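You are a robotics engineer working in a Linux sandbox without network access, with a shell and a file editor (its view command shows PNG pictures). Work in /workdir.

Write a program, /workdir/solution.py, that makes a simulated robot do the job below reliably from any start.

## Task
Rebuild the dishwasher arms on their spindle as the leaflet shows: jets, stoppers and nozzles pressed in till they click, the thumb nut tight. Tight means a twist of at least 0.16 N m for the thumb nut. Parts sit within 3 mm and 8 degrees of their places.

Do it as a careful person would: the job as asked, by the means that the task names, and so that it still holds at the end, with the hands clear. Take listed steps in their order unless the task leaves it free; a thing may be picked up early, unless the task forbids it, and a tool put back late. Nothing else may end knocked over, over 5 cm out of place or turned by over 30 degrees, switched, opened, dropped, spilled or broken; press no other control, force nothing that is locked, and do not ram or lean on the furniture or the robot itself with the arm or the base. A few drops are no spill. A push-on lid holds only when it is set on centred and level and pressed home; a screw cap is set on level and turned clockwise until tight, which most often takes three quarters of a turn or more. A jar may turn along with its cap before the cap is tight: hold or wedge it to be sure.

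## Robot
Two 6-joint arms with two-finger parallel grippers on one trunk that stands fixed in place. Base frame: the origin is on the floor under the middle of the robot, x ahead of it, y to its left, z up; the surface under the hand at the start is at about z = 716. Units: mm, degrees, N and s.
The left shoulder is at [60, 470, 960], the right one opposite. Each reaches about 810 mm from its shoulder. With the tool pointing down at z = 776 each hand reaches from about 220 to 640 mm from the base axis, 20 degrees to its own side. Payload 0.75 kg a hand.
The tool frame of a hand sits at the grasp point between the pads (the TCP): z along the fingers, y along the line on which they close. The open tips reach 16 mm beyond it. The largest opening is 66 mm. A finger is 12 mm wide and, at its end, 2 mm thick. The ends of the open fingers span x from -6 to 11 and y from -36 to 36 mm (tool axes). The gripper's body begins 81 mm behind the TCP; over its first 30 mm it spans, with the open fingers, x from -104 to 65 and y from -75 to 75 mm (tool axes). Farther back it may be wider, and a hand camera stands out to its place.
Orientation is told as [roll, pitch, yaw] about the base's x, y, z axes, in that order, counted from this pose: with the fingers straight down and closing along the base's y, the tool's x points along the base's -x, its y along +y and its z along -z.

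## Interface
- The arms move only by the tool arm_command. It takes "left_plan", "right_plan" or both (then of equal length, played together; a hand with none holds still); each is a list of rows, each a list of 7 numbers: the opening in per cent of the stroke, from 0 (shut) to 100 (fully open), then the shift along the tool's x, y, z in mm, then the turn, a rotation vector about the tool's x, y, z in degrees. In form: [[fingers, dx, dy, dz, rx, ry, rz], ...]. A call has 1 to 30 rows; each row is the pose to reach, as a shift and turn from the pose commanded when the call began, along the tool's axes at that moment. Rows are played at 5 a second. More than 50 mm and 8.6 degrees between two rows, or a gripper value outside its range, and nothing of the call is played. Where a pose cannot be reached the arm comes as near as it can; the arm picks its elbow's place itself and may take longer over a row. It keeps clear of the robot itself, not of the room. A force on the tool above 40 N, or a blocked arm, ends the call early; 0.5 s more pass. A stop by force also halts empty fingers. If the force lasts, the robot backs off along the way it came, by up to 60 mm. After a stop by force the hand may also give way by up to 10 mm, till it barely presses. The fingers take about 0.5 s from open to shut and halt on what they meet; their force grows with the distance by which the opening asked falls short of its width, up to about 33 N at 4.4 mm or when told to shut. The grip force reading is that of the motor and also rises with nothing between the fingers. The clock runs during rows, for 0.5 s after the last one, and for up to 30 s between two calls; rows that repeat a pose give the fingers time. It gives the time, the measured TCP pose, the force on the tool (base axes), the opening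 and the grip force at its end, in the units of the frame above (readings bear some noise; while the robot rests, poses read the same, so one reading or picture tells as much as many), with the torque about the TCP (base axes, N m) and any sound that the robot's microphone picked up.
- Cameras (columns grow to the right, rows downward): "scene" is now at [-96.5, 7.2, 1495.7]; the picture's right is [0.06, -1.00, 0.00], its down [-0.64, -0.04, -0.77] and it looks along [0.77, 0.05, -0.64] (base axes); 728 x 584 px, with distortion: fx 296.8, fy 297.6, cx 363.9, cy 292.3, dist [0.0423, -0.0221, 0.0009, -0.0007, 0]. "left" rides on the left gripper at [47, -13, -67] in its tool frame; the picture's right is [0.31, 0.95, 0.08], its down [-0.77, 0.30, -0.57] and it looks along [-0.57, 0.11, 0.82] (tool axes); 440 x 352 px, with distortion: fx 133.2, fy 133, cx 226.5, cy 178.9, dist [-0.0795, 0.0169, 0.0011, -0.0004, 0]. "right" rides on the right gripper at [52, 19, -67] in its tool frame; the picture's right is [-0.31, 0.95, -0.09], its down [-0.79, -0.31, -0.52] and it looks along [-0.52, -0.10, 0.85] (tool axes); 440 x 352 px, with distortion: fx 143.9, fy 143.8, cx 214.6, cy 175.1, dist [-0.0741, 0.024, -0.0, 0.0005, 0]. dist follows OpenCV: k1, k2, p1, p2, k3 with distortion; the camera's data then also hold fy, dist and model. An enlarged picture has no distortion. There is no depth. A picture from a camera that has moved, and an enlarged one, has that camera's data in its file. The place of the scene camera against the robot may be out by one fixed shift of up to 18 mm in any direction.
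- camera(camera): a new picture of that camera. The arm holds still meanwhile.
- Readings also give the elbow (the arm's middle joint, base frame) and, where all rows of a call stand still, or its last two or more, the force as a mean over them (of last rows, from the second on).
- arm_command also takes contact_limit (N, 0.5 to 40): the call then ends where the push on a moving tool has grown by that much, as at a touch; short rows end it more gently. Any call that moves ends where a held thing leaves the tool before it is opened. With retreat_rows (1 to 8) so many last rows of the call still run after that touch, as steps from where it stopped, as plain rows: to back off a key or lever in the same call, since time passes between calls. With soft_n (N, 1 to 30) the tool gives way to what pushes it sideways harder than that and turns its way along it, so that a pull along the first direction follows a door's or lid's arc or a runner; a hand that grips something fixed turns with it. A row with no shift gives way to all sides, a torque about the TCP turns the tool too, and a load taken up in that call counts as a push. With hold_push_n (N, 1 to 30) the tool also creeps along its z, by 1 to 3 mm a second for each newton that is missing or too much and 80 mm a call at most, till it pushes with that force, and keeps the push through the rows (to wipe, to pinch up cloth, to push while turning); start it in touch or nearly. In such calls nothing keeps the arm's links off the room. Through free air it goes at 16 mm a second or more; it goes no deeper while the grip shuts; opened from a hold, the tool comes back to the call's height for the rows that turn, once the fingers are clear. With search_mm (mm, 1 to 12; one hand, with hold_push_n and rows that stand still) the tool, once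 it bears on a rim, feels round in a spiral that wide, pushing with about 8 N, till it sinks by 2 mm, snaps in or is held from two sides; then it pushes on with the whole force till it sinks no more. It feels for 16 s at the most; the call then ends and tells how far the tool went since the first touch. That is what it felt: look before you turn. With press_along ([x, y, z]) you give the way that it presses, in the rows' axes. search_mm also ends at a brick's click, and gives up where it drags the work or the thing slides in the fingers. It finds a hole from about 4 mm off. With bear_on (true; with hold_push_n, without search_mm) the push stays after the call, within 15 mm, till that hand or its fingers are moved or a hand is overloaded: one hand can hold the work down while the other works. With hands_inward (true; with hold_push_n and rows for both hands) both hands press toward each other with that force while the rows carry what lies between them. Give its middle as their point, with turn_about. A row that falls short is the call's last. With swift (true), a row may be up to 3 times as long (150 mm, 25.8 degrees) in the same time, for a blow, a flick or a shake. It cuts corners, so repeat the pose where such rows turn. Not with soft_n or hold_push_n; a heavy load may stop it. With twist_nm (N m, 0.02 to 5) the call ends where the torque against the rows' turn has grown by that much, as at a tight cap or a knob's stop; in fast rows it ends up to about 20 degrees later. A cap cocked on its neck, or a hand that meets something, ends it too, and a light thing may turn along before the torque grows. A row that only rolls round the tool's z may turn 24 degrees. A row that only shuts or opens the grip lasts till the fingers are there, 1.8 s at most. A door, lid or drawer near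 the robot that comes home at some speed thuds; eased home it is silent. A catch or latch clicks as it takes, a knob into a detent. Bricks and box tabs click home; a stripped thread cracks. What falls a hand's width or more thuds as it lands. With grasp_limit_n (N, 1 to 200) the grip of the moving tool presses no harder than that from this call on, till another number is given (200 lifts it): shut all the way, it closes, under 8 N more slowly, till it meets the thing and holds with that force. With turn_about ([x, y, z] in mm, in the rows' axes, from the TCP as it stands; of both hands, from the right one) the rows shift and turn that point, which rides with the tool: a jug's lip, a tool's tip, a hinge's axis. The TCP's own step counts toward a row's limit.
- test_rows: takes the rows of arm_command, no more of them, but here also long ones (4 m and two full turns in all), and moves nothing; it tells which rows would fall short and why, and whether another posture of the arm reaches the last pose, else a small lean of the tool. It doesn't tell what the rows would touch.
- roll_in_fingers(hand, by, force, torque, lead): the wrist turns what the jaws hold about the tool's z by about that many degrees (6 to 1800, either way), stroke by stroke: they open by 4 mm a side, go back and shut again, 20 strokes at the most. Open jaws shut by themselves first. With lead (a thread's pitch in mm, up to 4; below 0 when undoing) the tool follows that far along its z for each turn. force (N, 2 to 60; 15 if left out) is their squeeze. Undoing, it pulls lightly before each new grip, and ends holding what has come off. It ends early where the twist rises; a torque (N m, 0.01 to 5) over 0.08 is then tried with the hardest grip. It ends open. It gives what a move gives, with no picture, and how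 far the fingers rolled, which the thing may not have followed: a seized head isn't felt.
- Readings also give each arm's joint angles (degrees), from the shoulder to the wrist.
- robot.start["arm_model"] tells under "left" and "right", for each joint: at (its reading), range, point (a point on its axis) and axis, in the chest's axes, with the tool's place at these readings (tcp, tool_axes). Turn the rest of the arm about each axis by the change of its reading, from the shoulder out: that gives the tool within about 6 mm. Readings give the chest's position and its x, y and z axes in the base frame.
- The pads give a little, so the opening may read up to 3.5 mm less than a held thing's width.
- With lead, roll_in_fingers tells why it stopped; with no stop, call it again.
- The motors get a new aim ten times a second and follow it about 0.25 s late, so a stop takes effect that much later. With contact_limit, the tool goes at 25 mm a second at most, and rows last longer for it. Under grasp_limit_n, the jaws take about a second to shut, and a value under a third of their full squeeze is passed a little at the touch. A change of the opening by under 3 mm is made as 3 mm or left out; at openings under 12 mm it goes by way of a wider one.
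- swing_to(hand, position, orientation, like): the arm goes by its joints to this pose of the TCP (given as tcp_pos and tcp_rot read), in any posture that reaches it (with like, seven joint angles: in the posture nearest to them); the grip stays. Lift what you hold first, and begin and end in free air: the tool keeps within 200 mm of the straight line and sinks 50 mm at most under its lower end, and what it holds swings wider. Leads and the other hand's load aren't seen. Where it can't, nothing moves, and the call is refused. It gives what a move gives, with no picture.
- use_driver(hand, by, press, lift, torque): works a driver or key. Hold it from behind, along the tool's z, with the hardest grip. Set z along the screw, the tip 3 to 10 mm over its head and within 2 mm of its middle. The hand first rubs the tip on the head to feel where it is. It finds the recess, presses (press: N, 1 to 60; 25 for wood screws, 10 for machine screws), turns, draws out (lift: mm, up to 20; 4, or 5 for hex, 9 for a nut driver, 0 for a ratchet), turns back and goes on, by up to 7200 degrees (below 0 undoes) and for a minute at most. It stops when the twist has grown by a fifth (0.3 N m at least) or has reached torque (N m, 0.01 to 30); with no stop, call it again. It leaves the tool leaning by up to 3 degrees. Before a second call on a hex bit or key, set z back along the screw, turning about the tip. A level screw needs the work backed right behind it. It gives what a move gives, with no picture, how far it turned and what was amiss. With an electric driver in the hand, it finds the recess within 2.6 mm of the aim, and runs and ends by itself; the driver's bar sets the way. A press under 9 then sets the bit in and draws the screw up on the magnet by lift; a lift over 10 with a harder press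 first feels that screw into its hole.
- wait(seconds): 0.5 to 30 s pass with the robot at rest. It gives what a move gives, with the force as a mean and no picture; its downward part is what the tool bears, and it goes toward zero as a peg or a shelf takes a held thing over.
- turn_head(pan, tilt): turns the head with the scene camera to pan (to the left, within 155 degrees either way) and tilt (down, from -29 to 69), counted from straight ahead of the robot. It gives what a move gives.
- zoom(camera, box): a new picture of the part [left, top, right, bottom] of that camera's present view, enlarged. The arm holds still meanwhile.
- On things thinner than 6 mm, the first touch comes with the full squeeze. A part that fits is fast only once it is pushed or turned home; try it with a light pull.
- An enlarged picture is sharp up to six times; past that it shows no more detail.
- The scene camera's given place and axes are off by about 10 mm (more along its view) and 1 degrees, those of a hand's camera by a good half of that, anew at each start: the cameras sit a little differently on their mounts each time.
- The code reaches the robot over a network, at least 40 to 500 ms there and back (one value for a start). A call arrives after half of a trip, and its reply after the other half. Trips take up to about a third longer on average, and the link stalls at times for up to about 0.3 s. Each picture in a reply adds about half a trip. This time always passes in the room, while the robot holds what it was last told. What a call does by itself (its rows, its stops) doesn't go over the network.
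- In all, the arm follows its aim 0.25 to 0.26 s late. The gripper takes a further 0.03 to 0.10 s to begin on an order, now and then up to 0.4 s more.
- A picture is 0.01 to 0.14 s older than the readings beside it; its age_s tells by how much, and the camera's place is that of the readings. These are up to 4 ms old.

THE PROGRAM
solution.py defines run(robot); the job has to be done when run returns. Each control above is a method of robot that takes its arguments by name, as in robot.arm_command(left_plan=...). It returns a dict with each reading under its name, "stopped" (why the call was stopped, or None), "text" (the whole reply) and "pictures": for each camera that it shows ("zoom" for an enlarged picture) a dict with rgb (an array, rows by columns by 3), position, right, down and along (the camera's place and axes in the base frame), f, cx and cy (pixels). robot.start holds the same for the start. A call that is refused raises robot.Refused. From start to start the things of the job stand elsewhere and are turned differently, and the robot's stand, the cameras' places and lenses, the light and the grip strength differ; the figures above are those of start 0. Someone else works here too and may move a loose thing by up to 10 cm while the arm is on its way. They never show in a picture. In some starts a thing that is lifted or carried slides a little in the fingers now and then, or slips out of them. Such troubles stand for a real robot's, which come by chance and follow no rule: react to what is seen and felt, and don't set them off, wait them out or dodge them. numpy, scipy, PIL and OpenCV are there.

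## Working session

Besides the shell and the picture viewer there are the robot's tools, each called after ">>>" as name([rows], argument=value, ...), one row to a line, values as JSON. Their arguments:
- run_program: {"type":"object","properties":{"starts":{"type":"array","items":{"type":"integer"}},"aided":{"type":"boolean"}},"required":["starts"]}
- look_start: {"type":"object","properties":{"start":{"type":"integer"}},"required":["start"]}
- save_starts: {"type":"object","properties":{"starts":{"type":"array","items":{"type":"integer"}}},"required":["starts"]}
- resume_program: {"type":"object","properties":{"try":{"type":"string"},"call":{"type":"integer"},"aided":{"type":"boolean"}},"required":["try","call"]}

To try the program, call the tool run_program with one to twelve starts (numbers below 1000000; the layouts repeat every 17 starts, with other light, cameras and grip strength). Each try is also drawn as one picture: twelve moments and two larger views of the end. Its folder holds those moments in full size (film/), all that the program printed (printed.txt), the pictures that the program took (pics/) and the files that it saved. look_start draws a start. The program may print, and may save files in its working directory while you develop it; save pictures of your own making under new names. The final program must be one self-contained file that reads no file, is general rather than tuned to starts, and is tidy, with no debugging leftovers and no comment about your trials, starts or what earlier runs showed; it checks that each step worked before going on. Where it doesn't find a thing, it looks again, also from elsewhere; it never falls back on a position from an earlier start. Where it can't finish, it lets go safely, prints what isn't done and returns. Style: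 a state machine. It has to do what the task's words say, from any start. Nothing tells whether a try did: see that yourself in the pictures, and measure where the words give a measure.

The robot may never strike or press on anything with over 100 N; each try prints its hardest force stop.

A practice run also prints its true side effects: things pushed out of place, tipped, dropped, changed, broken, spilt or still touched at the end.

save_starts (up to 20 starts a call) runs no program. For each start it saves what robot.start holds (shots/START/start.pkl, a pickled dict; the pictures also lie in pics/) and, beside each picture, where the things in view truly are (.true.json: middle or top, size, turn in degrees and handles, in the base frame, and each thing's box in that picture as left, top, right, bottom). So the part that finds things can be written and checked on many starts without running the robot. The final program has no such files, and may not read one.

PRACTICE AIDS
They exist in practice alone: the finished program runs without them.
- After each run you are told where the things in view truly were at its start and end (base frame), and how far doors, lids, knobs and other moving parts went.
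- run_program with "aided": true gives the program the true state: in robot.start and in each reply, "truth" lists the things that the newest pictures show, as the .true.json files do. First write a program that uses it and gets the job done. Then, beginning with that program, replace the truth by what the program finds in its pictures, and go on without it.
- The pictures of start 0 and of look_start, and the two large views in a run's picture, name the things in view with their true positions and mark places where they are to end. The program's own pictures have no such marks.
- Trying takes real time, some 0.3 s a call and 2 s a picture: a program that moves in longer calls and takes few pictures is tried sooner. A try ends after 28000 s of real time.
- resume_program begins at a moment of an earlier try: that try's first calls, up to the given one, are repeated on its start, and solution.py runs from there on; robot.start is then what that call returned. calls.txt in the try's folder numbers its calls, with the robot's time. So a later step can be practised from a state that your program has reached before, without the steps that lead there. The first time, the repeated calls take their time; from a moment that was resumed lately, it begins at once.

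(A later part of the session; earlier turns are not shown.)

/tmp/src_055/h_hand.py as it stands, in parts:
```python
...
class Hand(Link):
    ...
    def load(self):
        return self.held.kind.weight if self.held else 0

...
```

```bash
cd /workdir && wc -l src/* && cat src/k_job.py
```

```text
    97 src/a_geom.py
   175 src/b_solids.py
    81 src/c_kit.py
   119 src/d_belief.py
   185 src/e_view.py
   112 src/f_chart.py
   204 src/g_bench.py
   278 src/h_hand.py
   275 src/i_plan.py
   279 src/j_moves.py
   524 src/k_job.py
  2329 total
# ---------------------------------------------------------------- the job

SHAFT_TOP, STUD_TOP = 105, 113
RELAY_COST, DRAWING_COST = 4, 29        # a plan that costs more may be worth a detour
ALIGNED, ASKEW = .7 * DEG, 20 * DEG     # how far the arms may be turned at the end, and before
TIPPING = {WASH_ARM: 2.5 * DEG, RINSE_ARM: 4.5 * DEG}     # on the spindle, under a push
LOOKOUTS = np.array(list(itertools.product((280, 460, 640), (-520, -330, -140, 50, 240), [0])))
MOST_TROUBLES, MOST_VISITS = 12, 45     # for one part


class State(Enum):
    PREPARE = auto()        # getting ready
    CALIBRATE = auto()
    CHOOSE = auto()         # getting the next part
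    DRAW_NEAR = auto()
    FETCH = auto()
    PASS_ON = auto()
    CLEAR_RACK = auto()     # drawing plugs that sit tight in their rack
    SHIFT_RACK = auto()
    STEADY_RACK = auto()
    LEAVE_RACK = auto()
    RETURN_RACK = auto()
    THREAD = auto()         # fitting the part
    INSERT = auto()
    PRESS = auto()
    POKE = auto()
    ALIGN = auto()
    SCREW = auto()
    TIGHTEN = auto()
    RECOVER = auto()        # after a trouble
    BACK_OFF = auto()
    FREE_HANDS = auto()
    SEARCH = auto()
    PEER = auto()
    INSPECT = auto()
    FINISH = auto()         # the end
    DONE = auto()


class Job:
    """The state machine. Each state is a method that gives the next state; any trouble leads to RECOVER."""

    def __init__(self, robot):
        self.robot = robot
        self.bench = bench = Bench(robot)
        self.hands = self.puller, self.helper = Hand(bench, 'right'), Hand(bench, 'left')
        self.seats = [Seat(WASHER, bench.spindle, (0, 0, 35)),
                      Seat(WASH_ARM, bench.spindle, (0, 0, 41)),
                      *[Seat(JET, bench.wash_arm, (x, 0, 10)) for x in JET_HOLES],
                      *[Seat(STOPPER, bench.wash_arm, (x, 0, 10)) for x in STOPPER_HOLES],
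                      Seat(BUSH, bench.spindle, (0, 0, 67)),
                      Seat(RINSE_ARM, bench.spindle, (0, 0, 83)),
                      *[Seat(NOZZLE, bench.rinse_arm, (x, 0, 6)) for x in NOZZLE_HOLES],
                      Seat(NUT, bench.spindle, (0, 0, 103))]
        self.fitted = {}        # seat: thing
        self.tight = set()      # (rack, kind of plug) that don't part by themselves
        self.homes = {}         # rack that was shifted: its first pose, and the web between its stoppers' holes
        self.visits = Counter()     # of each state, since the last part was fitted
        self.twists = []
        self.seat = self.thing = self.origin = self.plan = self.failed = self.trouble = None
        self.state = State.PREPARE

    def run(self):
        while self.state is not State.DONE:
            self.visits[self.state] += 1
            try:
                self.state = getattr(self, self.state.name.lower())()
            except (Trouble, self.robot.Refused) as trouble:
                self.failed, self.trouble, self.state = self.state, str(trouble), State.RECOVER
            if self.visits[self.state] > MOST_VISITS:
                self.state = State.FINISH

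    def open_seats(self):
        """The empty seats of the leaflet's present step."""
        seats = [seat for seat in self.seats if seat not in self.fitted]
        return [seat for seat in seats if seat.kind is seats[0].kind]

    def loose(self, kind):
        return [thing for thing in self.bench.all_of(kind) if thing not in self.fitted.values()]

    def idle(self):
        return [hand for hand in self.hands if not hand.anchor]

    def prepare(self):
        """Takes the hands out of the view and finds the things."""
        for hand in self.hands:
            hand.swing(hand.home)
        self.bench.aim_head()
        self.bench.survey()
        return State.CALIBRATE

    def calibrate(self):
        """Has each hand learn its errors from a few looks at the nearest rack."""
        spots, relief = [rack.pose()[:3, 3] for rack in self.bench.all_of(RACK)], Relief(self.bench)
        for hand in self.hands if spots else ():
            spot = min(spots, key=lambda spot: length(spot - hand.shoulder()))
            hand.doubt()
            for height, lean, swing, opening in (130, 10, 0, 60), (100, 0, 0, 50), (70, 20, 35, 35), (60, 0, -35, 45):
                hand.opening = opening
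                pose = pinching(spot + UP * height, hand.outward(spot) + swing * DEG, lean * DEG)
                pose = shifted(pose, turn(UP * hand.outward(spot))[:, 0] * (60 - height))
                if relief.crowding(pose, gripper_skin(STROKE)) == 0:
                    travel(hand, pose)
                    view = hand.view()
                    view.absorb(list(hand.fingers.values()))
                    view.lock_on(self.bench.known())
            park(hand)
        return State.CHOOSE

    def choose(self):
        """Picks the next seat in the leaflet's order, a part for it and a way to get it there."""
        seats = self.open_seats()
        kind = seats[0].kind if seats else None
        if any(thing.doubtful for thing in self.bench.known()):
            return State.INSPECT
        if self.homes and kind not in PLUGS and self.visits[State.RETURN_RACK] < 3:
            return State.RETURN_RACK
        if kind in (NUT, None):
            for hand in self.hands:
                park(hand)
            self.bench.check_arms()
        loose = self.loose(kind)
        stuck = [thing for thing in loose if (thing.parent, kind) in self.tight]
        skewed = self.skewed(ALIGNED if kind in (NUT, None) else ASKEW) and self.visits[State.ALIGN] < 12
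        if self.helper.anchor and (skewed or not stuck):
            return State.LEAVE_RACK
        if skewed:
            return State.ALIGN
        if not seats:
            return State.FINISH
        if not loose or not self.bench.spindle.found:
            self.trouble = f'no {(SPINDLE if loose else kind).name} is in sight'
            return State.PEER if self.visits[State.SEARCH] else State.FREE_HANDS
        for seat, thing in itertools.product(seats, loose):
            if thing.parent is seat.holder and abs(thing.local[0, 3] - seat.place[0]) < 5:      # it is in there already
                self.seat, self.thing = seat, thing
                return State.POKE if kind in PLUGS else State.TIGHTEN if kind is NUT else self.tick_off()
        self.seat = min(seats, key=lambda seat: apply(seat.holder.pose(), seat.place)[1])
        self.thing = min(stuck or loose, key=lambda thing: thing.pose()[1, 3])
        if stuck and not self.helper.anchor:
            return State.CLEAR_RACK
        return self.plan_carry()

    def plan_carry(self):
        """Plans to take the part to its seat or, where that is awkward, to a spot from which it is easy."""
        kind, relief, failures = self.thing.kind, Relief(self.bench, self.thing), self.visits[State.RECOVER]
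        self.origin = start = self.thing.pose()
        hands, spot = self.idle(), frame(relief.free_spot(*(hand.shoulder() for hand in self.hands)))
        goals = spun(kind, self.seat.holder.pose() @ frame(self.seat.place))
        fitting = axial_grips if kind is NUT else grips
        if start[2, 2] < .9:
            self.plan, self.seat = righting(hands, kind, start, spot[:3, 3], relief), None
        else:
            self.plan = best_plan(hands, kind, start, varied(fitting(kind, start), failures), goals, relief)
        log('PLAN', kind.name, self.seat.place if self.seat else (0, 0), round(self.plan.cost, 1), self.plan.hand and (self.plan.hand.name, round(lean_of(start @ self.plan.hold) / DEG)))
        if self.seat and self.plan.cost > RELAY_COST and kind not in ARMS:
            first = best_plan(hands, kind, start, varied(grips(kind, start), failures), spun(kind, spot), relief)
            second = best_plan(self.hands, kind, spot, fitting(kind, spot), goals, relief)
            if first.cost + second.cost + RELAY_COST < self.plan.cost:
                self.plan, self.seat = first, None
                log('RELAY', round(first.cost, 1), round(second.cost, 1), first.hand.name, round(lean_of(start @ first.hold) / DEG), spot[:2, 3])
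        if self.plan.cost > DRAWING_COST and kind in ARMS and self.visits[State.DRAW_NEAR] < 4:
            drawing = drawing_near(hands, kind, start, goals, relief)
            log('PLAN draw', round(drawing.cost, 1), drawing.hand and (drawing.goal - start)[:2, 3])
            if drawing.cost < self.plan.cost:
                self.plan = drawing
                return State.DRAW_NEAR
        if not self.plan.hand:
            raise Trouble(f'there is no way to grip the {kind.name}')
        return State.FETCH

    def draw_near(self):
        """Slides a spray arm that lies far out to where its hub is within reach."""
        shove(self.plan.hand, self.thing, self.plan.hold, steps_along(self.thing.pose(), self.plan.goal))
        return State.CHOOSE

    def delivery(self):
        """The state that deals with the held part."""
        if not self.seat:
            return State.PASS_ON
        return State.INSERT if self.seat.kind in PLUGS else State.SCREW if self.seat.kind is NUT else State.THREAD

    def fetch(self):
        """Picks the part up. A plug that brings its rack along is set down again."""
        hand, thing, rack, seat = self.plan.hand, self.thing, self.thing.parent, self.thing.local
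        park(hand.other())
        pick(hand, thing, self.plan.hold)
        if rack:
            if self.helper.anchor:
                self.helper.move(self.helper.pose(), push=20)
            if not (creeps_free if self.helper.anchor else comes_free)(hand, rack, seat):
                self.tight.add((rack, thing.kind))
                self.set_rack_down(hand, rack, seat)
                return State.CHOOSE
            rack.level(spread(1, 0, 0, 1))
        rise(hand, 25)
        return self.delivery()

    def set_rack_down(self, hand, rack, seat):
        plug = hand.held
        pose = plug.pose() @ inverse(seat)
        rack.put(None, flat(*pose[:2, 3], 0, yaw_of(pose)), spread(4, 0, 0, 4))
        hand.reset_trim()
        sink(hand, rack.pose() @ seat, 4)
        insist(release(hand, rack, seat, spread(.5, 1, 1)))

    def plugs_in(self, rack, kind):
        return [thing for thing in self.bench.all_of(kind) if thing.parent is rack]

    def plan_aside(self, plugs):
        """Plans to stand one of the plugs from a rack on the bench, out of the way. Tells whether there is one."""
        for plug in plugs:
            relief, start = Relief(self.bench, plug), plug.pose()
            goals = [goal for siding in SIDINGS for goal in spun(plug.kind, frame(relief.free_spot(siding)))]
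            self.plan = best_plan(self.hands, plug.kind, start, grips(plug.kind, start), goals, relief)
            log('RES clear', plug.kind.name, round(self.plan.cost, 1), self.plan.hand and self.plan.goal[:2, 3])
            if self.plan.hand and (plug.parent, plug.kind) not in self.tight:
                self.thing, self.seat = plug, None
                return True
        return False

    def clear_rack(self):
        """Gets a rack ready to be steadied by one stopper. Its loose plugs are stood aside, lest they be shaken out."""
        rack = self.thing.parent
        relief, plugs = Relief(self.bench, rack), self.plugs_in(rack, self.thing.kind)
        if self.plan_aside(self.plugs_in(rack, NOZZLE)):
            return State.FETCH
        if station_cost(self.puller, self.helper, rack, rack.pose(), plugs, relief) == np.inf:
            return State.SHIFT_RACK
        anchor = steadying(self.helper, rack, rack.pose(), relief)[1]
        spare = [stopper for stopper in self.plugs_in(rack, STOPPER) if stopper is not anchor]
        return State.FETCH if self.plan_aside(spare) else State.STEADY_RACK

    def steady_rack(self):
        """Has one hand keep a rack down by a stopper, so that the other can draw the tight plugs."""
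        rack, helper = self.thing.parent, self.helper
        _, anchor, hold = steadying(helper, rack, rack.pose(), Relief(self.bench, rack))
        park(self.puller)
        grasp(helper, anchor, hold)
        helper.anchor = anchor
        helper.move(helper.pose(), push=20)
        rack.unsettle(2)
        sight(helper, rack)
        return State.CHOOSE

    def shift_rack(self):
        """Takes a rack by a tight plug to where both hands get at it."""
        plug, rack, seat = self.thing, self.thing.parent, self.thing.local
        relief, around = Relief(self.bench, rack), Relief(self.bench, plug)
        choices = [(weakness, [grip]) for weakness, alike in grips(plug.kind, plug.pose()) for grip in alike]
        plans = (best_plan(self.hands, plug.kind, plug.pose(), choices, [station @ seat], around)
                 for station in stations(self.puller, self.helper, rack, self.plugs_in(rack, plug.kind), relief))
        plan = next((plan for plan in plans if plan.hand), None)
        if not plan:
            raise Trouble('there is no room to work on the rack')
        web = np.mean([stopper.local[:3, 3] for stopper in self.plugs_in(rack, STOPPER)], 0) * AHEAD
        self.homes.setdefault(rack, (rack.pose(), web))
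        park(plan.hand.other())
        pick(plan.hand, plug, plan.hold)
        way = ways(rack.pose(), plan.goal @ inverse(seat), relief)[0]
        rise(plan.hand, 4)
        slide(plan.hand, way, seat @ inverse(plug.offset()), 5)
        self.set_rack_down(plan.hand, rack, seat)
        return State.CHOOSE

    def leave_rack(self):
        """Lets go of the stopper by which a rack was steadied."""
        park(self.puller)
        let_go(self.helper)
        rise(self.helper, 25)
        park(self.helper)
        return State.CHOOSE

    def pass_on(self):
        """Sets the part down on a free spot."""
        hand, thing = self.plan.hand, self.thing
        with suppress(Lost):
            bring(hand, lambda: self.plan.goal, 0)
        sink(hand, self.plan.goal, 2)
        place = thing.kind.resting(LEVEL @ thing.kind.spot(thing.pose()), self.plan.goal[:3, :3])
        insist(release(hand, None, place, spread(2, 0, 0, 4)))
        return State.CHOOSE

    def seated(self):
        """The part's pose on its holder when it is in its seat."""
        return flat(*self.seat.place, yaw_of(inverse(self.seat.holder.pose()) @ self.plan.goal))

    def tick_off(self):
        self.fitted[self.seat] = self.thing
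        self.visits.clear()
        return State.CHOOSE

    def thread(self):
        """Lowers the part over the spindle."""
        hand, spindle, local = self.plan.hand, self.seat.holder, self.seated()
        bring(hand, lambda: spindle.pose() @ local, STUD_TOP - 3 - local[2, 3])
        centre(hand, lambda: spindle.pose() @ local, SHAFT_TOP + 2.3 - local[2, 3])
        rub_in(hand, spindle.pose() @ local, SHAFT_TOP - local[2, 3])
        if sink(hand, spindle.pose() @ local, 8) > 3:
            raise Trouble(f'the {self.thing.kind.name} is stuck on the spindle')
        insist(release(hand, spindle, local, spread(.5, .5, .3, 3)))
        return self.tick_off()

    def tipping(self):
        """How the arm gives way on the spindle when the seat is pushed down."""
        return turn(LEFT * np.sign(self.seat.place[0]) * TIPPING[self.seat.holder.kind])

    def tilted(self):
        """The plug's pose in its seat, leaning as the arm will."""
        return self.seat.holder.pose() @ frame(self.seat.place, self.tipping() @ self.seated()[:3, :3])

    def insert(self):
        """Sets the plug into its hole."""
        bring(self.plan.hand, self.tilted, STEM, self.seat.holder)
        centre(self.plan.hand, self.tilted, STEM)
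        return State.PRESS

    def push_home(self, target, point):
        """Pushes the plug ever harder with a point of the tool, till it clicks. Gives how far it stands out."""
        hand, plug, arm = self.plan.hand, self.thing, self.seat.holder
        level, across, out = arm.offset(), arm.pose()[:3, 1], STEM
        arm.put(arm.parent, level @ frame(axes=self.tipping()), spread(.5, 1, 1, 2))
        hand.heard = ''
        for pushes in (4, 5, 8, 12), (16, 20, 24, 28, 31):
            for push in itertools.takewhile(lambda _: not hand.heard, pushes):
                target = shifted(target, UP * (apply(hand.pose(), point) - apply(target, point)))
                hand.lower(target, point, np.outer(across, across) / 2, push=push)
            arm.loosen(spread(0, 0, .7, 1))
            plug.loosen(spread(.3, 1.5, 1))
            sight(hand)
            out = clearance(plug, arm, frame(self.seat.place))
            log('   push', push, hand.force, apply(inverse(arm.pose() @ frame(self.seat.place)), plug.pose()[:3, 3]).round(1), (arm.pose()[2, :2] / DEG).round(1), (plug.pose()[2, :2] / DEG).round(1))
            if hand.heard or out > STEM - 2:
                break
        arm.level(spread(.3, .2, .3, 2))
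        log('RES pressed', push, round(out, 1), hand.heard)
        return 0 if hand.heard else out

    def press(self):
        """Pushes the held plug home. One that is in its hole but doesn't click is left for the fingertips."""
        hand, plug = self.plan.hand, self.thing
        out = self.push_home(self.tilted() @ inverse(plug.offset()), plug.offset()[:3, 3])
        if out > STEM - 2:
            raise Trouble(f'the {plug.kind.name} does not enter its hole')
        release(hand, self.seat.holder, shifted(self.seated(), UP * max(out, 0)), spread(.3, .5, .5))
        return self.tick_off() if hand.heard else State.POKE

    def poke(self):
        """Pushes a plug that stands in its hole home with the shut fingers."""
        plug = self.thing
        holds = [pinching(UP * plug.kind.height, bearing, lean * DEG) @ frame(PINCH - TIP)
                 for bearing in BEARINGS for lean in (10, 20, 30, 40)]
        _, hand, hold, _ = self.plan = easiest(self.idle(), [plug.pose()], holds, 0, Relief(self.bench, plug))
        park(hand.other())
        hand.opening = 0
        approach(hand, lambda: plug.pose() @ hold, TIP, plug)
        out = self.push_home(plug.pose() @ hold, TIP)
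        rise(hand, 40)
        sight(hand, plug)
        if out > 1:
            raise Trouble(f'the {plug.kind.name} does not click')
        return self.tick_off()

    def screw(self):
        """Sets the nut on its stud and starts it on the thread, which a light pull proves."""
        hand, nut, spindle = self.plan.hand, self.thing, self.seat.holder
        yaw = yaw_of(wound_back(hand, self.plan.goal @ inverse(nut.offset())) @ nut.offset())

        def on_stud():
            return flat(*apply(spindle.pose(), UP * STUD_TOP), yaw)

        bring(hand, on_stud, 3)
        centre(hand, on_stud, 4)
        sink(hand, on_stud(), 2)
        with suppress(Halted):
            twirl(hand, self.twists, push=4)
        rise(hand, 10)
        nut.unsettle(3)
        sight(hand, nut)
        log('RES nut pulled', round(nut.pose()[2, 3], 1), hand.force)
        if nut.pose()[2, 3] > STUD_TOP + 4:
            raise Trouble('the thumb nut does not take the thread')
        release(hand, spindle, frame(UP * STUD_TOP), spread(.5, 2, 1))
        return State.TIGHTEN

    def tighten(self):
        """Gives the nut another stroke, or as much of one as makes it tight."""
        hand, nut, spindle = self.plan.hand, self.thing, self.seat.holder
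        height = nut.offset()[2, 3]
        pick(hand, nut, inverse(nut.pose()) @ wound_back(hand, axial_grip(NUT, shifted(nut.pose(), UP), 0)))
        twist = twirl(hand, self.twists, push=3 * (height > STUD_TOP - 2))
        release(hand, spindle, frame(UP * (height - PITCH * HALF_STROKE / np.pi)), spread(.5, 1, 1))
        log('RES nut at', nut.offset()[:3, 3])
        if twist < TIGHT or nut.offset()[2, 3] > SHAFT_TOP + 3.5:
            return State.TIGHTEN
        return self.tick_off()

    def return_rack(self):
        """Slides an emptied rack back toward where it stood, with the fingers in the stoppers' holes."""
        rack, (home, web) = next(iter(self.homes.items()))
        holds = [pinching(web + UP * pinch_height(RACK.grip[0], lean * DEG), bearing, lean * DEG)
                 for bearing in (0, np.pi) for lean in (0, 15)]
        hand, hold, way = homeward(self.hands, rack.pose(), home, holds, Relief(self.bench, rack))
        shove(hand, rack, hold, way)
        miss = gap(rack.pose(), home)
        log('RES rack back', (miss / MM_AND_DEGREES).round(1))
        if length(miss[:3]) < 33 and length(miss[3:]) < 12 * DEG:
            del self.homes[rack]
        return State.CHOOSE

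    def skewed(self, limit):
        """The spray arms that are turned from the spindle's plate by more than the limit, and how far."""
        arms = [arm for arm in (self.bench.wash_arm, self.bench.rinse_arm) if arm in self.fitted.values()]
        skews = {arm: wrapped(yaw_of(arm.offset()), np.pi) for arm in arms}
        return {arm: skew for arm, skew in skews.items() if abs(skew) > limit}

    def align(self):
        """Sweeps an arm's end toward its place and shuts the fingers there, which brings it to their middle."""
        arm, skew = max(self.skewed(0).items(), key=lambda item: abs(item[1]))
        log('RES skew', arm.kind.name, round(skew / DEG, 1))
        end, half, top = arm.kind.solids[0].high
        play, sweep = (np.clip(skew, -most, most) for most in ((STROKE / 2 - half - 5) / end, 25 * DEG))
        grips_on_ends = [pinching((side * (end - 7), 0, top - 5), bearing, lean * DEG)
                         for side in (-1, 1) for bearing in (0, np.pi) for lean in (0, 25)]
        start, goal = arm.pose(), arm.pose() @ flat(0, 0, 0, play - sweep)
        choices = [(0, [start @ flat(0, 0, 0, -play) @ grip]) for grip in grips_on_ends]
        _, hand, hold, _ = best_plan(self.hands, arm.kind, start, choices, [goal], Relief(self.bench, arm))
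        if not hand:
            raise Trouble(f'the {arm.kind.name} cannot be turned')
        park(hand.other())
        surround(hand, arm, hold, STROKE, start[2, 3] + top)
        start = arm.pose()
        for angle in np.linspace(0, play - sweep, int(np.ceil(abs(play - sweep) / (3 * DEG))) + 1)[1:]:
            hand.lower(start @ flat(0, 0, 0, angle) @ hold, PINCH, .6, by_wrist=False)
        hand.shut(hard=False)
        hand.open_to(STROKE)
        arm.put(arm.parent, arm.offset() @ flat(0, 0, 0, -sweep), spread(.3, .2, .3, 3))
        rise(hand, 40)
        insist(sight(hand, arm))
        return State.CHOOSE

    def recover(self):
        """Takes stock after a step has failed."""
        reply = self.robot.wait(seconds=1)
        for hand in self.hands:
            hand.read(reply)
            hand.goal = hand.chain.angles(hand.aim)
        for arm in self.bench.wash_arm, self.bench.rinse_arm:
            if arm.parent is self.bench.spindle:
                arm.level(spread(.3, .2, .3, 4))
        carrying = any(hand.grips() for hand in self.hands)
        if carrying and self.failed in (State.THREAD, State.INSERT, State.PRESS, State.SCREW):
            return State.BACK_OFF
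        return State.FREE_HANDS

    def back_off(self):
        """Lifts the part clear to try again. Every third time, or if it has slid, it is set down for a new grip."""
        hand, thing, kind = self.plan.hand, self.thing, self.thing.kind
        clear = STUD_TOP if self.seat.holder is self.bench.spindle else self.seat.holder.pose()[2, 3] + 20
        rise(hand, max(clear - thing.pose()[2, 3], 0) + 20)
        thing.unsettle(3)
        slid = sight(hand, thing) or length((self.plan.hold @ thing.offset())[:3, 3]) > 8
        if slid or self.visits[State.BACK_OFF] % 3 == 0:
            self.seat = None
        relief = Relief(self.bench, thing)
        spot = relief.free_spot(*(hand.shoulder() for hand in self.hands))
        places = [self.origin] if kind in ARMS else [frame(spot), kind.resting(spot + UP * 3, thing.pose()[:3, :3])]
        holds, opening = [inverse(thing.offset())], kind.width + SPARE_OPENING
        for seat, place in [(self.seat, self.plan.goal)] * bool(self.seat) + [(None, place) for place in places]:
            with suppress(Trouble):
                self.plan, self.seat = easiest([hand], spun(kind, place), holds, opening, relief), seat
                return self.delivery()
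        raise Trouble(f'the {kind.name} sits askew in the fingers')

    def free_hands(self):
        """Takes the hands out of the way; one that steadies a rack goes last."""
        for hand in sorted(self.hands, key=lambda hand: bool(hand.anchor)):
            withdraw(hand)
        return State.SEARCH if self.visits[State.RECOVER] < MOST_TROUBLES else State.FINISH

    def search(self):
        """Looks the bench over. Every third time, the hands learn their errors anew."""
        self.bench.survey(self.open_seats())
        return State.CHOOSE if self.visits[State.SEARCH] % 3 else State.CALIBRATE

    def peer(self):
        """Looks for what is missing with a hand's camera, each time farther from where it was last."""
        last = next(thing for thing in self.bench.things if not thing.found).pose()[:3, 3]
        spots, count = sorted(LOOKOUTS, key=lambda spot: length(spot - last)), self.visits[State.PEER] - 1
        view = peer_at(self.hands, spots[count % len(spots)], 130, (0, 20, 40) if count < len(spots) else (25, 40))
        self.bench.find([view], self.open_seats())
        return State.CHOOSE

    def inspect(self):
        """Makes sure how a fallen part lies, with a hand's camera and the scene camera together."""
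        bench = self.bench
        thing = next(thing for thing in bench.known() if thing.doubtful)
        thing.doubtful, spot = False, thing.kind.spot(thing.pose())
        far = bench.view_of(spot + thing.kind.corners)
        views = [far] * int(far.absorb([thing]).get(thing, 0) >= MATCH)
        thing.found = False
        views.append(peer_at(self.hands, spot, 70, (0, 20, 40)))
        thing = bench.choose(bench.ways_to_lie(thing.kind, [spot]), views, FAIR_MATCH)
        log('RES inspected', thing and (thing.kind.name, thing.pose()[:3, 3], thing.pose()[:3, 2]))
        return State.CHOOSE

    def finish(self):
        """Takes the hands clear and tells what is left to do."""
        for hand in self.hands:
            with suppress(Trouble, self.robot.Refused):
                withdraw(hand)
        unfitted = Counter(seat.kind.name for seat in self.seats if seat not in self.fitted)
        undone = [f'{count} x {name} not fitted' for name, count in unfitted.items()]
        undone += [f'the {arm.kind.name} is not in line' for arm in self.skewed(2 * ALIGNED)]
        undone += ['a rack is not back in its place'] * len(self.homes)
        if undone:
            print(f'Not done: {", ".join(undone)}. Last trouble: {self.trouble}.')
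        else:
            print('The spray arms are rebuilt.')
        return State.DONE


def run(robot):
    Job(robot).run()
```

```bash
cd /workdir && grep -n 'STATE\|PLAN\|TROUBLE\|RES\|stop' runs/055_start52/printed.txt | cut -c1-130 | awk -F'[][]' '{print}' | sed -n 1,400p | grep -v 'STATE choose' | cut -d: -f2- | head -150 | cut -c1-110; ls runs/055_start52
```

```text
Not done: 1 x stopper not fitted, 1 x spacer bush not fitted, 1 x rinse arm not fitted, 4 x nozzle not fitted,
calls.txt
film
film.png
log.txt
pics
printed.txt
rec.pkl
snap.pkl
solution.py
```

```bash
cd /workdir && cat src/j_moves.py
```

```text
# ---------------------------------------------------------------- handling things

HEADROOM = 28
HOVER, *STAGES = 58, 42, 28, 17, 9, 3
PULL, MOST_PULLS = 17, 60    # N; of five seconds each
HALF_STROKE = 140 * DEG      # of the wrist
PITCH = 1.5
TIGHT, FIRM = .2, .26        # N m: the least twist that leaves no doubt, and the one aimed for
LEVEL = np.diag([1, 1, 0])


def travel(hand, target, tries=4):
    """Goes to a pose, over all that stands in the way."""
    relief, points, start = Relief(hand.bench, hand.held), gripper_skin(hand.width), hand.pose()
    if hand.held:
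        points = np.vstack([points, apply(hand.held.offset(), thing_skin(hand.held.kind))])
    path = [nudged(start, gap(target, start) * share) for share in np.linspace(0, 1, 30)]
    height = HEADROOM + max(pose[2, 3] + relief.sunk(apply(pose, points), 14).max() for pose in path)
    over_here, over_there = (shifted(pose, UP * max(height - pose[2, 3], 5)) for pose in (start, target))
    try:
        if min(hand.angles[4], hand.angles_for(target)[4]) < 0:
            hand.flip(shifted(over_here, UP * 40), shifted(over_there, UP * 40), target)
        else:
            hand.cross(over_here, over_there, target)
        with suppress(hand.robot.Refused):
            hand.swing(hand.goal)
    except Halted:
        if not tries:
            raise
        travel(hand, target, tries - 1)


def park(hand):
    if not hand.anchor and length(hand.angles - hand.home) > 15 * DEG:
        travel(hand, hand.parent.pose() @ hand.chain.pose(hand.home))


def rise(hand, height):
    target = shifted(hand.pose(), UP * height)
    try:
        hand.move(target, min(height / 2, 15), lifting=1)
    except Halted:
        hand.move(target, 3, lifting=.5)


def peer_at(hands, spot, distance, leans):
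    """Takes a hand to so far from a spot, with its camera on it, and gives the view from there."""
    holds = [pinching((0, 0, 0), bearing, lean * DEG) @ frame(unit(EYE - PINCH) * distance)
             for bearing in BEARINGS for lean in leans]
    _, hand, hold, goal = easiest(hands, [frame(spot)], holds, STROKE, Relief(hands[0].bench))
    park(hand.other())
    hand.opening = STROKE
    travel(hand, goal @ hold)
    view = hand.view()
    view.absorb(list(hand.fingers.values()) + hand.bench.known())
    return view


def sight(hand, *things):
    """Looks with the hand's camera. Gives those of the things that show neither at their places nor close by."""
    view, belief, lost = hand.view(), hand.belief, set()
    scores = view.absorb(list(hand.fingers.values()) + hand.bench.known())
    for thing in things:
        if scores.get(thing, 1) < MATCH:
            before = belief.cov.copy()
            thing.unsettle(10)
            if view.absorb(hand.bench.riders(thing)).get(thing, 0) < MATCH:
                belief.cov = before
                lost.add(thing)
                log('RES lost', thing.kind.name, round(scores[thing], 2))
    return lost


def insist(lost):
    for thing in lost:
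        thing.found = thing.in_hand() or thing.kind in ARMS and thing.parent is not None
        raise Lost(f'the {thing.kind.name} is not where it should be')


def approach(hand, target, point, *watched):
    """Brings a point of the tool to just over its place at the pose target(), and watches things on the way."""
    travel(hand, slanting(hand, target(), HOVER))
    hand.reset_trim()
    lost = set(watched)
    for height in STAGES:
        first = height == STAGES[0]
        miss = hand.lower(slanting(hand, target(), height), point, .8 if first else np.diag([.5, .5, .35]), not first)
        if miss[2] > 9 and hand.force[2] > 15 and not first:
            raise Trouble(f'something is in the way of the {hand.name} hand')
        for thing in watched:
            thing.unsettle(2 if first else .1)
        lost &= sight(hand, *watched)
        if not first:
            insist(lost)
        log('   stage', height, (apply(hand.pose(), point) - apply(slanting(hand, target(), height), point)).round(1))


def centre(hand, goal, rim):
    """Sinks the held thing past a rim, so high over its goal, in small steps: each only when it is centred."""
    thing = hand.held
    height = (thing.pose() - goal())[2, 3]
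    for _ in range(30):
        hand.lower(shifted(goal(), UP * height) @ inverse(thing.offset()), thing.offset()[:3, 3], .6 * LEVEL)
        sight(hand)
        off = (thing.pose() - goal())[:3, 3] - UP * rim
        log('   centre', round(height - rim, 1), off.round(1))
        if off[2] < -1 or height < rim - 6:
            return
        if length(off[:2]) < .3 + .2 * abs(height - rim):
            height -= max(off[2] / 3, 1.3)


def rub_in(hand, goal, rim):
    """Rubs the held thing on a rim, so high over its goal, in a growing spiral till it drops past."""
    thing = hand.held
    target = shifted(goal, UP * (rim - 4)) @ inverse(thing.offset())
    for angle in np.arange(0, 1440, 45) * DEG:
        aside = turn(UP * angle)[:, 0] * angle / 8
        swivel = np.cross(target[:3, 2], aside) / hand.chain.hand
        hand.lower(nudged(target, np.r_[aside, swivel]), thing.offset()[:3, 3], .2 * LEVEL)
        if (thing.pose() - goal)[2, 3] < rim - 1.5:
            break
    log('RES rubbed', round(angle / DEG), (thing.pose() - goal)[:3, 3] - UP * rim)


def sink(hand, goal, push):
    """Lowers the held thing toward a pose till it rests and is pushed so hard. Gives the height that is left."""
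    target, point, free = goal @ inverse(hand.held.offset()), hand.held.offset()[:3, 3], 3
    top = height = left = (hand.held.pose() - goal)[2, 3]
    while left > -3 and left - height < 30:
        stride = np.clip(min(top - left, left) / 2, 3, 10)
        height -= stride
        before, left = left, height + hand.lower(shifted(target, UP * height), point, .3 * LEVEL, by_wrist=False)[2]
        hand.trim[3:] -= .3 * gap(hand.pose(), target)[3:]
        log('   sink', round(height), (apply(hand.pose(), point) - apply(target, point)).round(1), round(hand.force[2] - free, 1), (gap(hand.pose(), target)[3:] / DEG).round(1))
        if before - left > .7 * stride:
            free = max(hand.force[2], 1)
        elif hand.force[2] - free > (push if before - left < .25 * stride else 22) and left - height > push:
            break
    return left


def surround(hand, thing, hold, opening, top):
    """Goes down with open fingers till the tool has the pose hold on a thing, whose top is so high."""
    hand.opening = opening
    entry = top - apply(thing.pose() @ hold, PINCH)[2]
    approach(hand, lambda: above(hand, thing.pose() @ hold, entry), PINCH, thing)
    for height in np.linspace(entry + STAGES[-1], 0, int(entry / 6) + 2)[1:]:
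        miss = hand.lower(above(hand, thing.pose() @ hold, height), PINCH, .5)
        log('   final', miss.round(1))
    if length(miss) > 5:
        raise Trouble(f'the fingers did not get round the {thing.kind.name}')


def grasp(hand, thing, hold):
    width, top = thing.kind.across(hold), apply(thing.pose(), thing.kind.corners)[:, 2].max()
    surround(hand, thing, hold, width + SPARE_OPENING, top)
    hand.shut()
    if abs(hand.width - width) > 6:
        raise Trouble(f'the fingers missed the {thing.kind.name}')


def pick(hand, thing, hold):
    grasp(hand, thing, hold)
    thing.unsettle(1.5)
    sight(hand, thing)
    thing.hang_on(hand)
    thing.unsettle()
    hand.held = thing
    log('   held', thing.offset()[:3, 3], thing.offset()[:3, 2])


def clearance(plug, rack, seat):
    """How far a plug is out of its seat in a rack."""
    return apply(inverse(rack.pose() @ seat), plug.pose()[:3, 3])[2]


def comes_free(hand, rack, seat):
    """Lifts the held plug from its seat. Tells whether the rack has stayed on the bench."""
    rise(hand, STEM + 6)
    places = [(rack, None, flat(*rack.pose()[:2, 3], 0, yaw_of(rack.pose())), spread(4, 0, 0, 3)),
              (rack, None, hand.held.pose() @ inverse(seat), spread(3, 3, 3, 3))]
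    if not hand.bench.choose(places, [hand.view(1.2)], MATCH):
        raise Trouble('the rack is not where it was')
    log('   clearance', apply(inverse(rack.pose() @ seat), hand.held.pose()[:3, 3]), rack.pose()[2])
    return clearance(hand.held, rack, seat) > STEM - 2


def creeps_free(hand, rack, seat):
    """Pulls steadily at the held plug, no harder than the steadied rack stays down for. Tells whether it came out."""
    plug, start, pull = hand.held, hand.pose(), PULL / 2
    for _ in range(MOST_PULLS):
        if (rack.pose() @ seat)[2, 3] < seat[2, 3] + 2:
            hand.move(shifted(start, UP * clearance(plug, rack, seat)), lifting=1, push=-pull)
            pull = min(pull + 3, PULL)
        hand.read(hand.robot.wait(seconds=5))
        plug.unsettle()
        rack.loosen(spread(1.5, 1, 1, 2))
        sight(hand, plug, rack)
        log('   pull', round(clearance(plug, rack, seat), 1), round((rack.pose() @ seat)[2, 3] - seat[2, 3], 1), round(hand.pose()[2, 3] - start[2, 3], 1), hand.force.round(), _state(hand))
        if clearance(plug, rack, seat) > STEM + 1:
            log('RES drawn after', _)
            return True
    return False


def bring(hand, goal, entry, *watched):
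    """Carries the held thing to just over the place where it first meets its seat, so high over the goal."""
    thing, foot = hand.held, hand.held.offset()[:3, 3]
    approach(hand, lambda: shifted(goal(), UP * entry) @ inverse(thing.offset()), foot, thing, *watched)
    log('   held', thing.offset()[:3, 3], thing.offset()[:3, 2])


def slide(hand, way, hold, height):
    """Takes a thing along a way, so high over the bench top; hold is the tool's pose on the thing."""
    for pose in way[1:]:
        hand.glide(shifted(pose, UP * height) @ hold)
        log('   slide', (gap(hand.pose() @ inverse(hold), pose) / MM_AND_DEGREES).round(1))


def shove(hand, thing, hold, way):
    """Grips a large thing, slides it along a way on the bench top and leaves it there."""
    park(hand.other())
    pick(hand, thing, hold)
    slide(hand, way, inverse(thing.offset()), 0)
    insist(release(hand, None, flat(*thing.pose()[:2, 3], 0, yaw_of(thing.pose())), spread(3, 0, 0, 3)))


def wound_back(hand, pose):
    """A pose of the tool, turned about its axis so that the wrist has a whole clockwise stroke before it."""
    return pose @ flat(0, 0, 0, -HALF_STROKE - hand.angles_for(pose)[5])


def twirl(hand, twists, push=0.0):
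    """Turns the held nut for a stroke, or till it is firm. Gives the twist beyond the wrist's usual friction."""
    nut = hand.held
    hold, pose = inverse(nut.offset()), flat(*nut.pose()[:3, 3], yaw_of(nut.pose()))
    most, stiff = 0, 0
    while hand.angles[5] < HALF_STROKE - 10 * DEG and most < FIRM and stiff < 7:
        step = 5 if stiff else 20
        pose = pose @ flat(0, 0, -PITCH * step / 360, -step * DEG)
        hand.lower(pose @ hold, PINCH, 0, push=push)
        twists.append(hand.twist)
        excess = twists[-2:] - np.median(twists)
        most, stiff = max(most, excess.mean()), stiff + 1 if excess.max() > .1 else 0
    log('RES twirl', round(most, 2), round(np.median(twists), 2), np.round(twists[-5:], 2), round(hand.angles[5] / DEG), hand.heard)
    return most


def let_go(hand):
    """Takes the load off the arm, then opens the fingers."""
    hand.move(hand.pose(), lifting=.35)
    hand.open_to(hand.width + SPARE_OPENING + 1)
    hand.held = hand.anchor = None


def release(hand, parent, local, deviations):
    """Leaves the held thing on a parent. Gives it as lost if it doesn't show there."""
    thing = hand.held
    let_go(hand)
    thing.put(parent, local, deviations)
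    rise(hand, 30)
    return sight(hand, thing)


def withdraw(hand):
    """Sets down what is held, right where it is, and parks the hand."""
    thing = hand.held
    if hand.grips():
        hand.reset_trim()
        with suppress(Trouble):
            sink(hand, shifted(thing.pose(), -UP * thing.pose()[2, 3]), 2)
    if thing:
        thing.forget()
    if thing or hand.anchor or not hand.opening:
        let_go(hand)
    park(hand)
```

```bash
cd /workdir && grep 'STATE\|PLAN\|TROUBLE\|RES\|stop' runs/055_start52/log.txt | grep -v 'STATE choose' | awk '{gsub(/ real [0-9]*/,""); print}' | sed -n 1,140p | cut -c1-100 | tail -75
```

```text
[327]    see fing:86 fing:100 rack:97 jet:93 jet:98 stop:100 nozz:99 nozz:100 cam [-0.1  0.2  0.2 -0
[331]    see fing:89 fing:100 rack:97 jet:92 jet:100 stop:100 nozz:100 cam [ 0.  0. -0. -0.  0. -0.]
[350]    see fing:97 fing:100 spin:62 wash:100 rins:77 rack:100 jet:89 jet:100 stop:100 cam [ 0.1  0
[350] STATE clear_rack 393.1
[350] RES clear stopper 0.0 [ 516. -470.]
[350] STATE fetch 393.1
[354]    see fing:97 fing:100 spin:82 wash:91 rins:70 rack:100 jet:97 jet:100 stop:95 stop:100 cam [
[356]    see fing:93 fing:100 spin:87 wash:55 rack:100 rack:100 jet:100 jet:100 stop:91 stop:100 cam
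[358]    see fing:87 fing:100 spin:74 rack:100 rack:100 jet:100 jet:100 stop:88 stop:100 cam [ 0.   
[360]    see fing:85 fing:100 spin:79 rack:100 rack:100 jet:97 jet:100 stop:90 stop:100 cam [-0.2 -0
[362]    see fing:81 fing:100 spin:71 rack:100 rack:100 jet:100 jet:100 stop:91 stop:100 cam [ 0.  -
[366]    see fing:76 fing:100 spin:82 rack:100 jet:100 jet:100 stop:88 stop:100 cam [-0.  -0.  -0.1 
[368]    see rack:100 jet:100 jet:100 stop:100 cam [ 0.1  0.   0.1  0.   0.  -0. ]
[369] STATE pass_on 411.1
[373]    see fing:91 fing:100 stop:120 nozz:97 nozz:97 cam [-0.3  0.7  0.1  0.1 -0.  -0.1]
[375]    see fing:98 fing:100 stop:120 nozz:97 nozz:97 cam [-0.1  0.2  0.2  0.   0.  -0. ]
[377]    see fing:98 fing:100 stop:108 nozz:91 nozz:88 cam [ 0.   0.3  0.1 -0.  -0.   0. ]
[379]    see fing:92 fing:100 stop:103 nozz:93 nozz:93 cam [-0.1 -0.  -0.1  0.  -0.  -0. ]
[381]    see fing:75 fing:100 stop:100 nozz:91 nozz:94 cam [-0.1  0.1 -0.1  0.  -0.  -0. ]
[387]    see fing:100 fing:100 stop:83 nozz:97 nozz:97 cam [ 0.   0.2  0.3 -0.1  0.  -0. ]
[387] STATE clear_rack 428.4
[387] STATE steady_rack 428.4
[395]    see fing:100 fing:100 spin:78 wash:52 rins:73 rack:100 thru:0 jet:98 jet:96 stop:100 cam [-
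[397]    see fing:100 fing:100 spin:70 wash:3 rins:49 rack:100 thru:4 jet:93 jet:90 stop:100 cam [ 0
[399]    see fing:100 fing:100 spin:64 wash:2 rins:55 rack:100 thru:27 jet:71 jet:76 stop:59 cam [-0
[401]    see fing:100 fing:100 spin:67 wash:0 rins:54 rack:100 jet:61 jet:60 stop:91 cam [ 0.   0.1 
[403]    see fing:97 fing:100 spin:65 wash:0 rins:58 rack:100 jet:65 stop:100 cam [ 0.1 -0.1 -0.  -0
[408]    see fing:86 fing:86 spin:59 rins:57 rack:97 jet:71 stop:100 cam [-0.1  0.  -0.2  0.  -0.   
[408] PLAN jet (135, 0, 10) 0.0 ('right', 0)
[408] STATE fetch 451.9
[460] RES drawn after 13
[461] STATE insert 561.4
[485] STATE press 578.5
[493] RES pressed 20 0.2 snap
[497] PLAN jet (95, 0, 10) 0.1 ('right', 0)
[497] STATE fetch 588.9
[501]    see fing:73 fing:100 spin:75 wash:92 rins:59 rack:100 jet:100 jet:97 stop:50 cam [-0.1  0.4
[503]    see fing:82 fing:86 spin:78 wash:85 rins:34 rack:100 jet:100 jet:95 stop:59 cam [-0.2  0.1 
[505]    see fing:91 fing:100 spin:76 wash:82 rins:41 rack:100 jet:100 stop:63 cam [-0.2  0.1 -0.3  
[507]    see fing:93 fing:100 spin:78 wash:91 rins:53 rack:100 jet:97 stop:83 cam [-0.1 -0.1 -0.1  0
[509]    see fing:90 fing:100 spin:75 wash:88 rins:70 rack:100 jet:97 stop:80 cam [-0.2 -0.2 -0.1  0
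[513]    see fing:93 fing:100 spin:80 wash:55 rack:100 rack:97 jet:99 stop:84 cam [-0.   0.7  0.2 -0
[517]    see fing:93 fing:100 spin:75 wash:73 rins:100 rack:100 rack:100 jet:120 stop:81 cam [-0.2  
[520]    see fing:94 fing:100 spin:78 wash:55 rins:100 rack:100 rack:100 jet:120 stop:85 cam [ 0.1  
[523]    see fing:94 fing:100 spin:81 wash:75 rins:100 rack:100 rack:100 jet:119 stop:78 cam [-0.   
[525]    see fing:91 fing:100 spin:80 wash:76 rins:100 rack:100 rack:100 jet:118 stop:90 cam [ 0.   
[527]    see fing:89 fing:100 spin:79 wash:78 rins:100 rack:100 rack:100 jet:118 stop:82 cam [-0.1 -
[529]    see fing:92 fing:100 spin:77 wash:79 rins:97 rack:100 rack:100 jet:118 stop:84 cam [-0.  0.
[532]    see fing:94 fing:100 spin:81 wash:80 rins:97 rack:99 rack:100 jet:118 stop:79 cam [ 0.  -0.
[534]    see fing:91 fing:100 spin:81 wash:82 rins:97 rack:92 rack:100 jet:118 stop:87 cam [ 0.1  0.
[536]    see fing:94 fing:100 spin:76 wash:84 rins:95 rack:89 rack:100 jet:118 stop:78 cam [ 0.1 -0.
[538]    see fing:94 fing:100 spin:80 wash:82 rins:95 rack:89 rack:100 jet:118 stop:81 cam [ 0. -0. 
[540]    see fing:94 fing:100 spin:79 wash:83 rins:94 rack:87 rack:100 jet:118 stop:83 cam [ 0.  -0.
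[541] wait r   {'seconds': 5.0} -> [380.2, -140.7, 775.0] F [2 3 5] w 16.5 stopped (left hand): the 
[542]    see fing:85 fing:93 spin:82 wash:83 rins:88 rack:100 rack:100 jet:99 jet:115 stop:69 cam [ 
[542] RES drawn after 11
[543] STATE insert 683.0
[597] STATE press 718.4
[604] RES pressed 16 0.1 snap
[608] STATE leave_rack 727.6
[617] PLAN jet (55, 0, 10) 6.6 ('right', 30)
[617] STATE fetch 744.5
[636] STATE pass_on 765.7
[642]    see fing:100 fing:94 spin:34 rack:100 jet:114 stop:18 cam [-0.5  0.4 -0.4 -0.1 -0.1  0.1]
[644]    see fing:100 fing:100 spin:40 rack:100 jet:114 stop:40 cam [-0.2  0.1 -0.3 -0.   0.   0.1]
[646]    see fing:100 fing:100 spin:33 rack:100 jet:114 stop:21 cam [ 0.1  0.4 -0.2 -0.1 -0.   0.1]
[648]    see fing:100 fing:99 spin:46 rack:100 jet:114 stop:28 cam [-0.1  0.  -0.2 -0.   0.   0. ]
[655]    see fing:100 fing:99 spin:44 rack:100 rack:100 jet:95 stop:24 cam [-0.3  0.3  0.3  0.1  0. 
[655] PLAN jet (55, 0, 10) 0.1 ('right', 0)
[655] STATE fetch 781.6
[661]    see fing:100 fing:100 spin:37 wash:66 rins:70 rack:100 rack:83 jet:100 jet:100 jet:98 stop:
[663]    see fing:100 fing:100 spin:46 wash:69 rack:100 rack:75 jet:100 jet:100 jet:99 stop:14 nozz:
[665]    see fing:100 fing:100 spin:58 rack:100 rack:55 jet:100 jet:100 jet:95 stop:12 nozz:83 nozz:
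[667]    see fing:100 fing:100 spin:72 rack:100 rack:65 jet:100 jet:94 jet:97 stop:8 nozz:93 nozz:87
[669]    see fing:100 fing:100 spin:79 wash:86 rack:100 rack:75 jet:96 jet:91 stop:9 nozz:93 nozz:88
```

View /workdir/runs/055_start52/film.png

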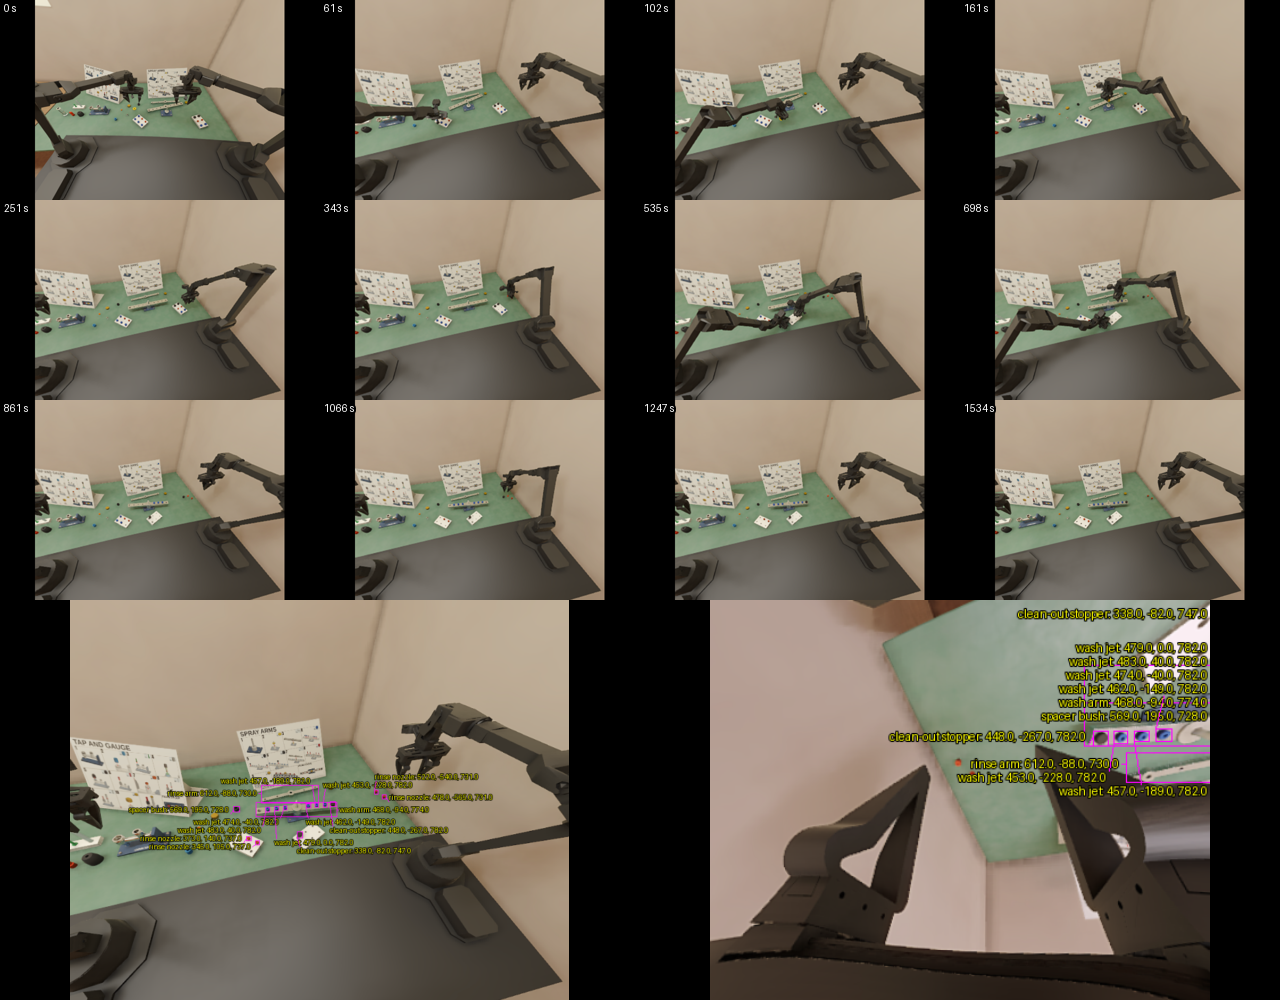

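```bash
cd /workdir && grep '^\[541\]\|^\[542\]\|^\[539\]\|^\[540\]\|^\[538\]\|^\[536\]' runs/055_start52/log.txt | grep -v see | cut -c1-330; python3 - <<'E'
import pickle,numpy as np
st,rec=pickle.load(open('/workdir/runs/055_start52/rec.pkl','rb'))
last=None
for n in list(range(400,720)):
    r=rec[n-1][2]
    if not isinstance(r,dict) or 'truth' not in r: continue
    s=[t for t in r['truth'] if 'stopper' in t['name'] and abs(t['centre'][1]+80)<80]
    k=[t for t in r['truth'] if 'rack' in t['name'] and abs(t['centre'][1]+110)<80]
    if s:
        cur=(tuple(np.round(s[0]['centre'])),s[0].get('tilt'))
        if cur!=last: print(n,rec[n-1][0],np.round(s[0]['centre'],1),s[0].get('tilt'),[(np.round(x['centre']),x.get('tilt'),x.get('yaw')) for x in k], r['left_tcp_pos'],r['left_gripper_width'], r['left_wrist_force'])
        last=cur
E
```

```text
[536]    pull 8.8 3.1 10.9 [  1.  -0. -16.] [ 10   0   1 -76 120]
[538]    pull 9.4 3.0 11.5 [  2.  -0. -16.] [ 11   0   1 -76 120]
[539] wait r   {'seconds': 5.0} -> [377.3, -144.4, 766.6] F [  1  -1 -16] w 16.5  
[540]    pull 9.8 3.3 12.0 [  1.  -1. -16.] [ 11   0   1 -76 120]
[541] wait r   {'seconds': 5.0} -> [380.2, -140.7, 775.0] F [2 3 5] w 16.5 stopped (left hand): the force on the tool passed its limit at 40 N (the readings are from after the stop); the commanded pose is now the measured one 
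[542]    pull 20.9 0.5 20.3 [2. 3. 5.] [ 20   0   1 -76 123]
[542] RES drawn after 11
400 arm_command [327. -71. 737.] 0 [] [318.5, -70.9, 764.6] 34.5 [2.7, -3.3, 5.1]
427 wait [327. -72. 737.] 2 [] [315.0, -68.1, 751.8] 21.2 [2.9, -3.7, 20.0]
430 wait [327. -71. 737.] 2 [] [315.1, -68.1, 751.8] 21.2 [3.1, -3.9, 21.3]
432 arm_command [327. -71. 737.] 1 [] [315.2, -68.0, 751.8] 21.2 [2.4, -3.6, 22.9]
433 wait [328. -71. 737.] 1 [] [315.4, -67.9, 751.9] 21.2 [3.6, -4.1, 22.4]
436 wait [328. -71. 738.] 1 [] [315.5, -68.0, 752.1] 21.2 [2.2, -4.8, 22.0]
441 arm_command [328. -71. 738.] 0 [] [315.6, -68.0, 752.2] 21.2 [2.1, -2.9, 23.1]
450 wait [329. -71. 738.] 0 [] [316.5, -67.3, 751.9] 21.2 [3.7, -4.0, 21.9]
459 wait [329. -71. 737.] 0 [] [316.5, -67.1, 751.5] 21.2 [2.5, -3.2, 21.1]
478 arm_command [328. -71. 737.] 0 [] [316.4, -67.1, 751.4] 21.2 [2.6, -3.4, 22.2]
519 wait [329. -71. 738.] 0 [] [316.6, -67.1, 751.7] 21.2 [3.5, -5.8, 21.4]
528 wait [329. -70. 738.] 0 [] [317.4, -66.9, 752.0] 21.2 [2.9, -5.6, 20.6]
531 wait [330. -71. 738.] 0 [] [317.4, -67.0, 752.3] 21.2 [3.3, -4.8, 21.4]
535 wait [330. -71. 738.] 1 [] [317.6, -66.9, 752.3] 21.2 [2.8, -4.8, 20.7]
537 wait [330. -70. 738.] 1 [] [317.6, -66.8, 752.3] 21.2 [2.4, -4.3, 21.3]
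541 wait [330. -70. 737.] 0 [] [317.5, -66.3, 751.6] 21.2 [-2.4, 5.6, 3.2]
543 arm_command [330. -70. 738.] 0 [] [317.5, -66.4, 751.7] 21.2 [-2.4, 4.1, 1.4]
611 arm_command [337. -81. 763.] 4 [] [323.7, -76.2, 776.8] 21.2 [0.1, 0.4, -8.6]
612 arm_command [338. -82. 747.] 0 [] [323.9, -76.8, 777.9] 33.1 [-0.7, 0.7, -8.1]
```

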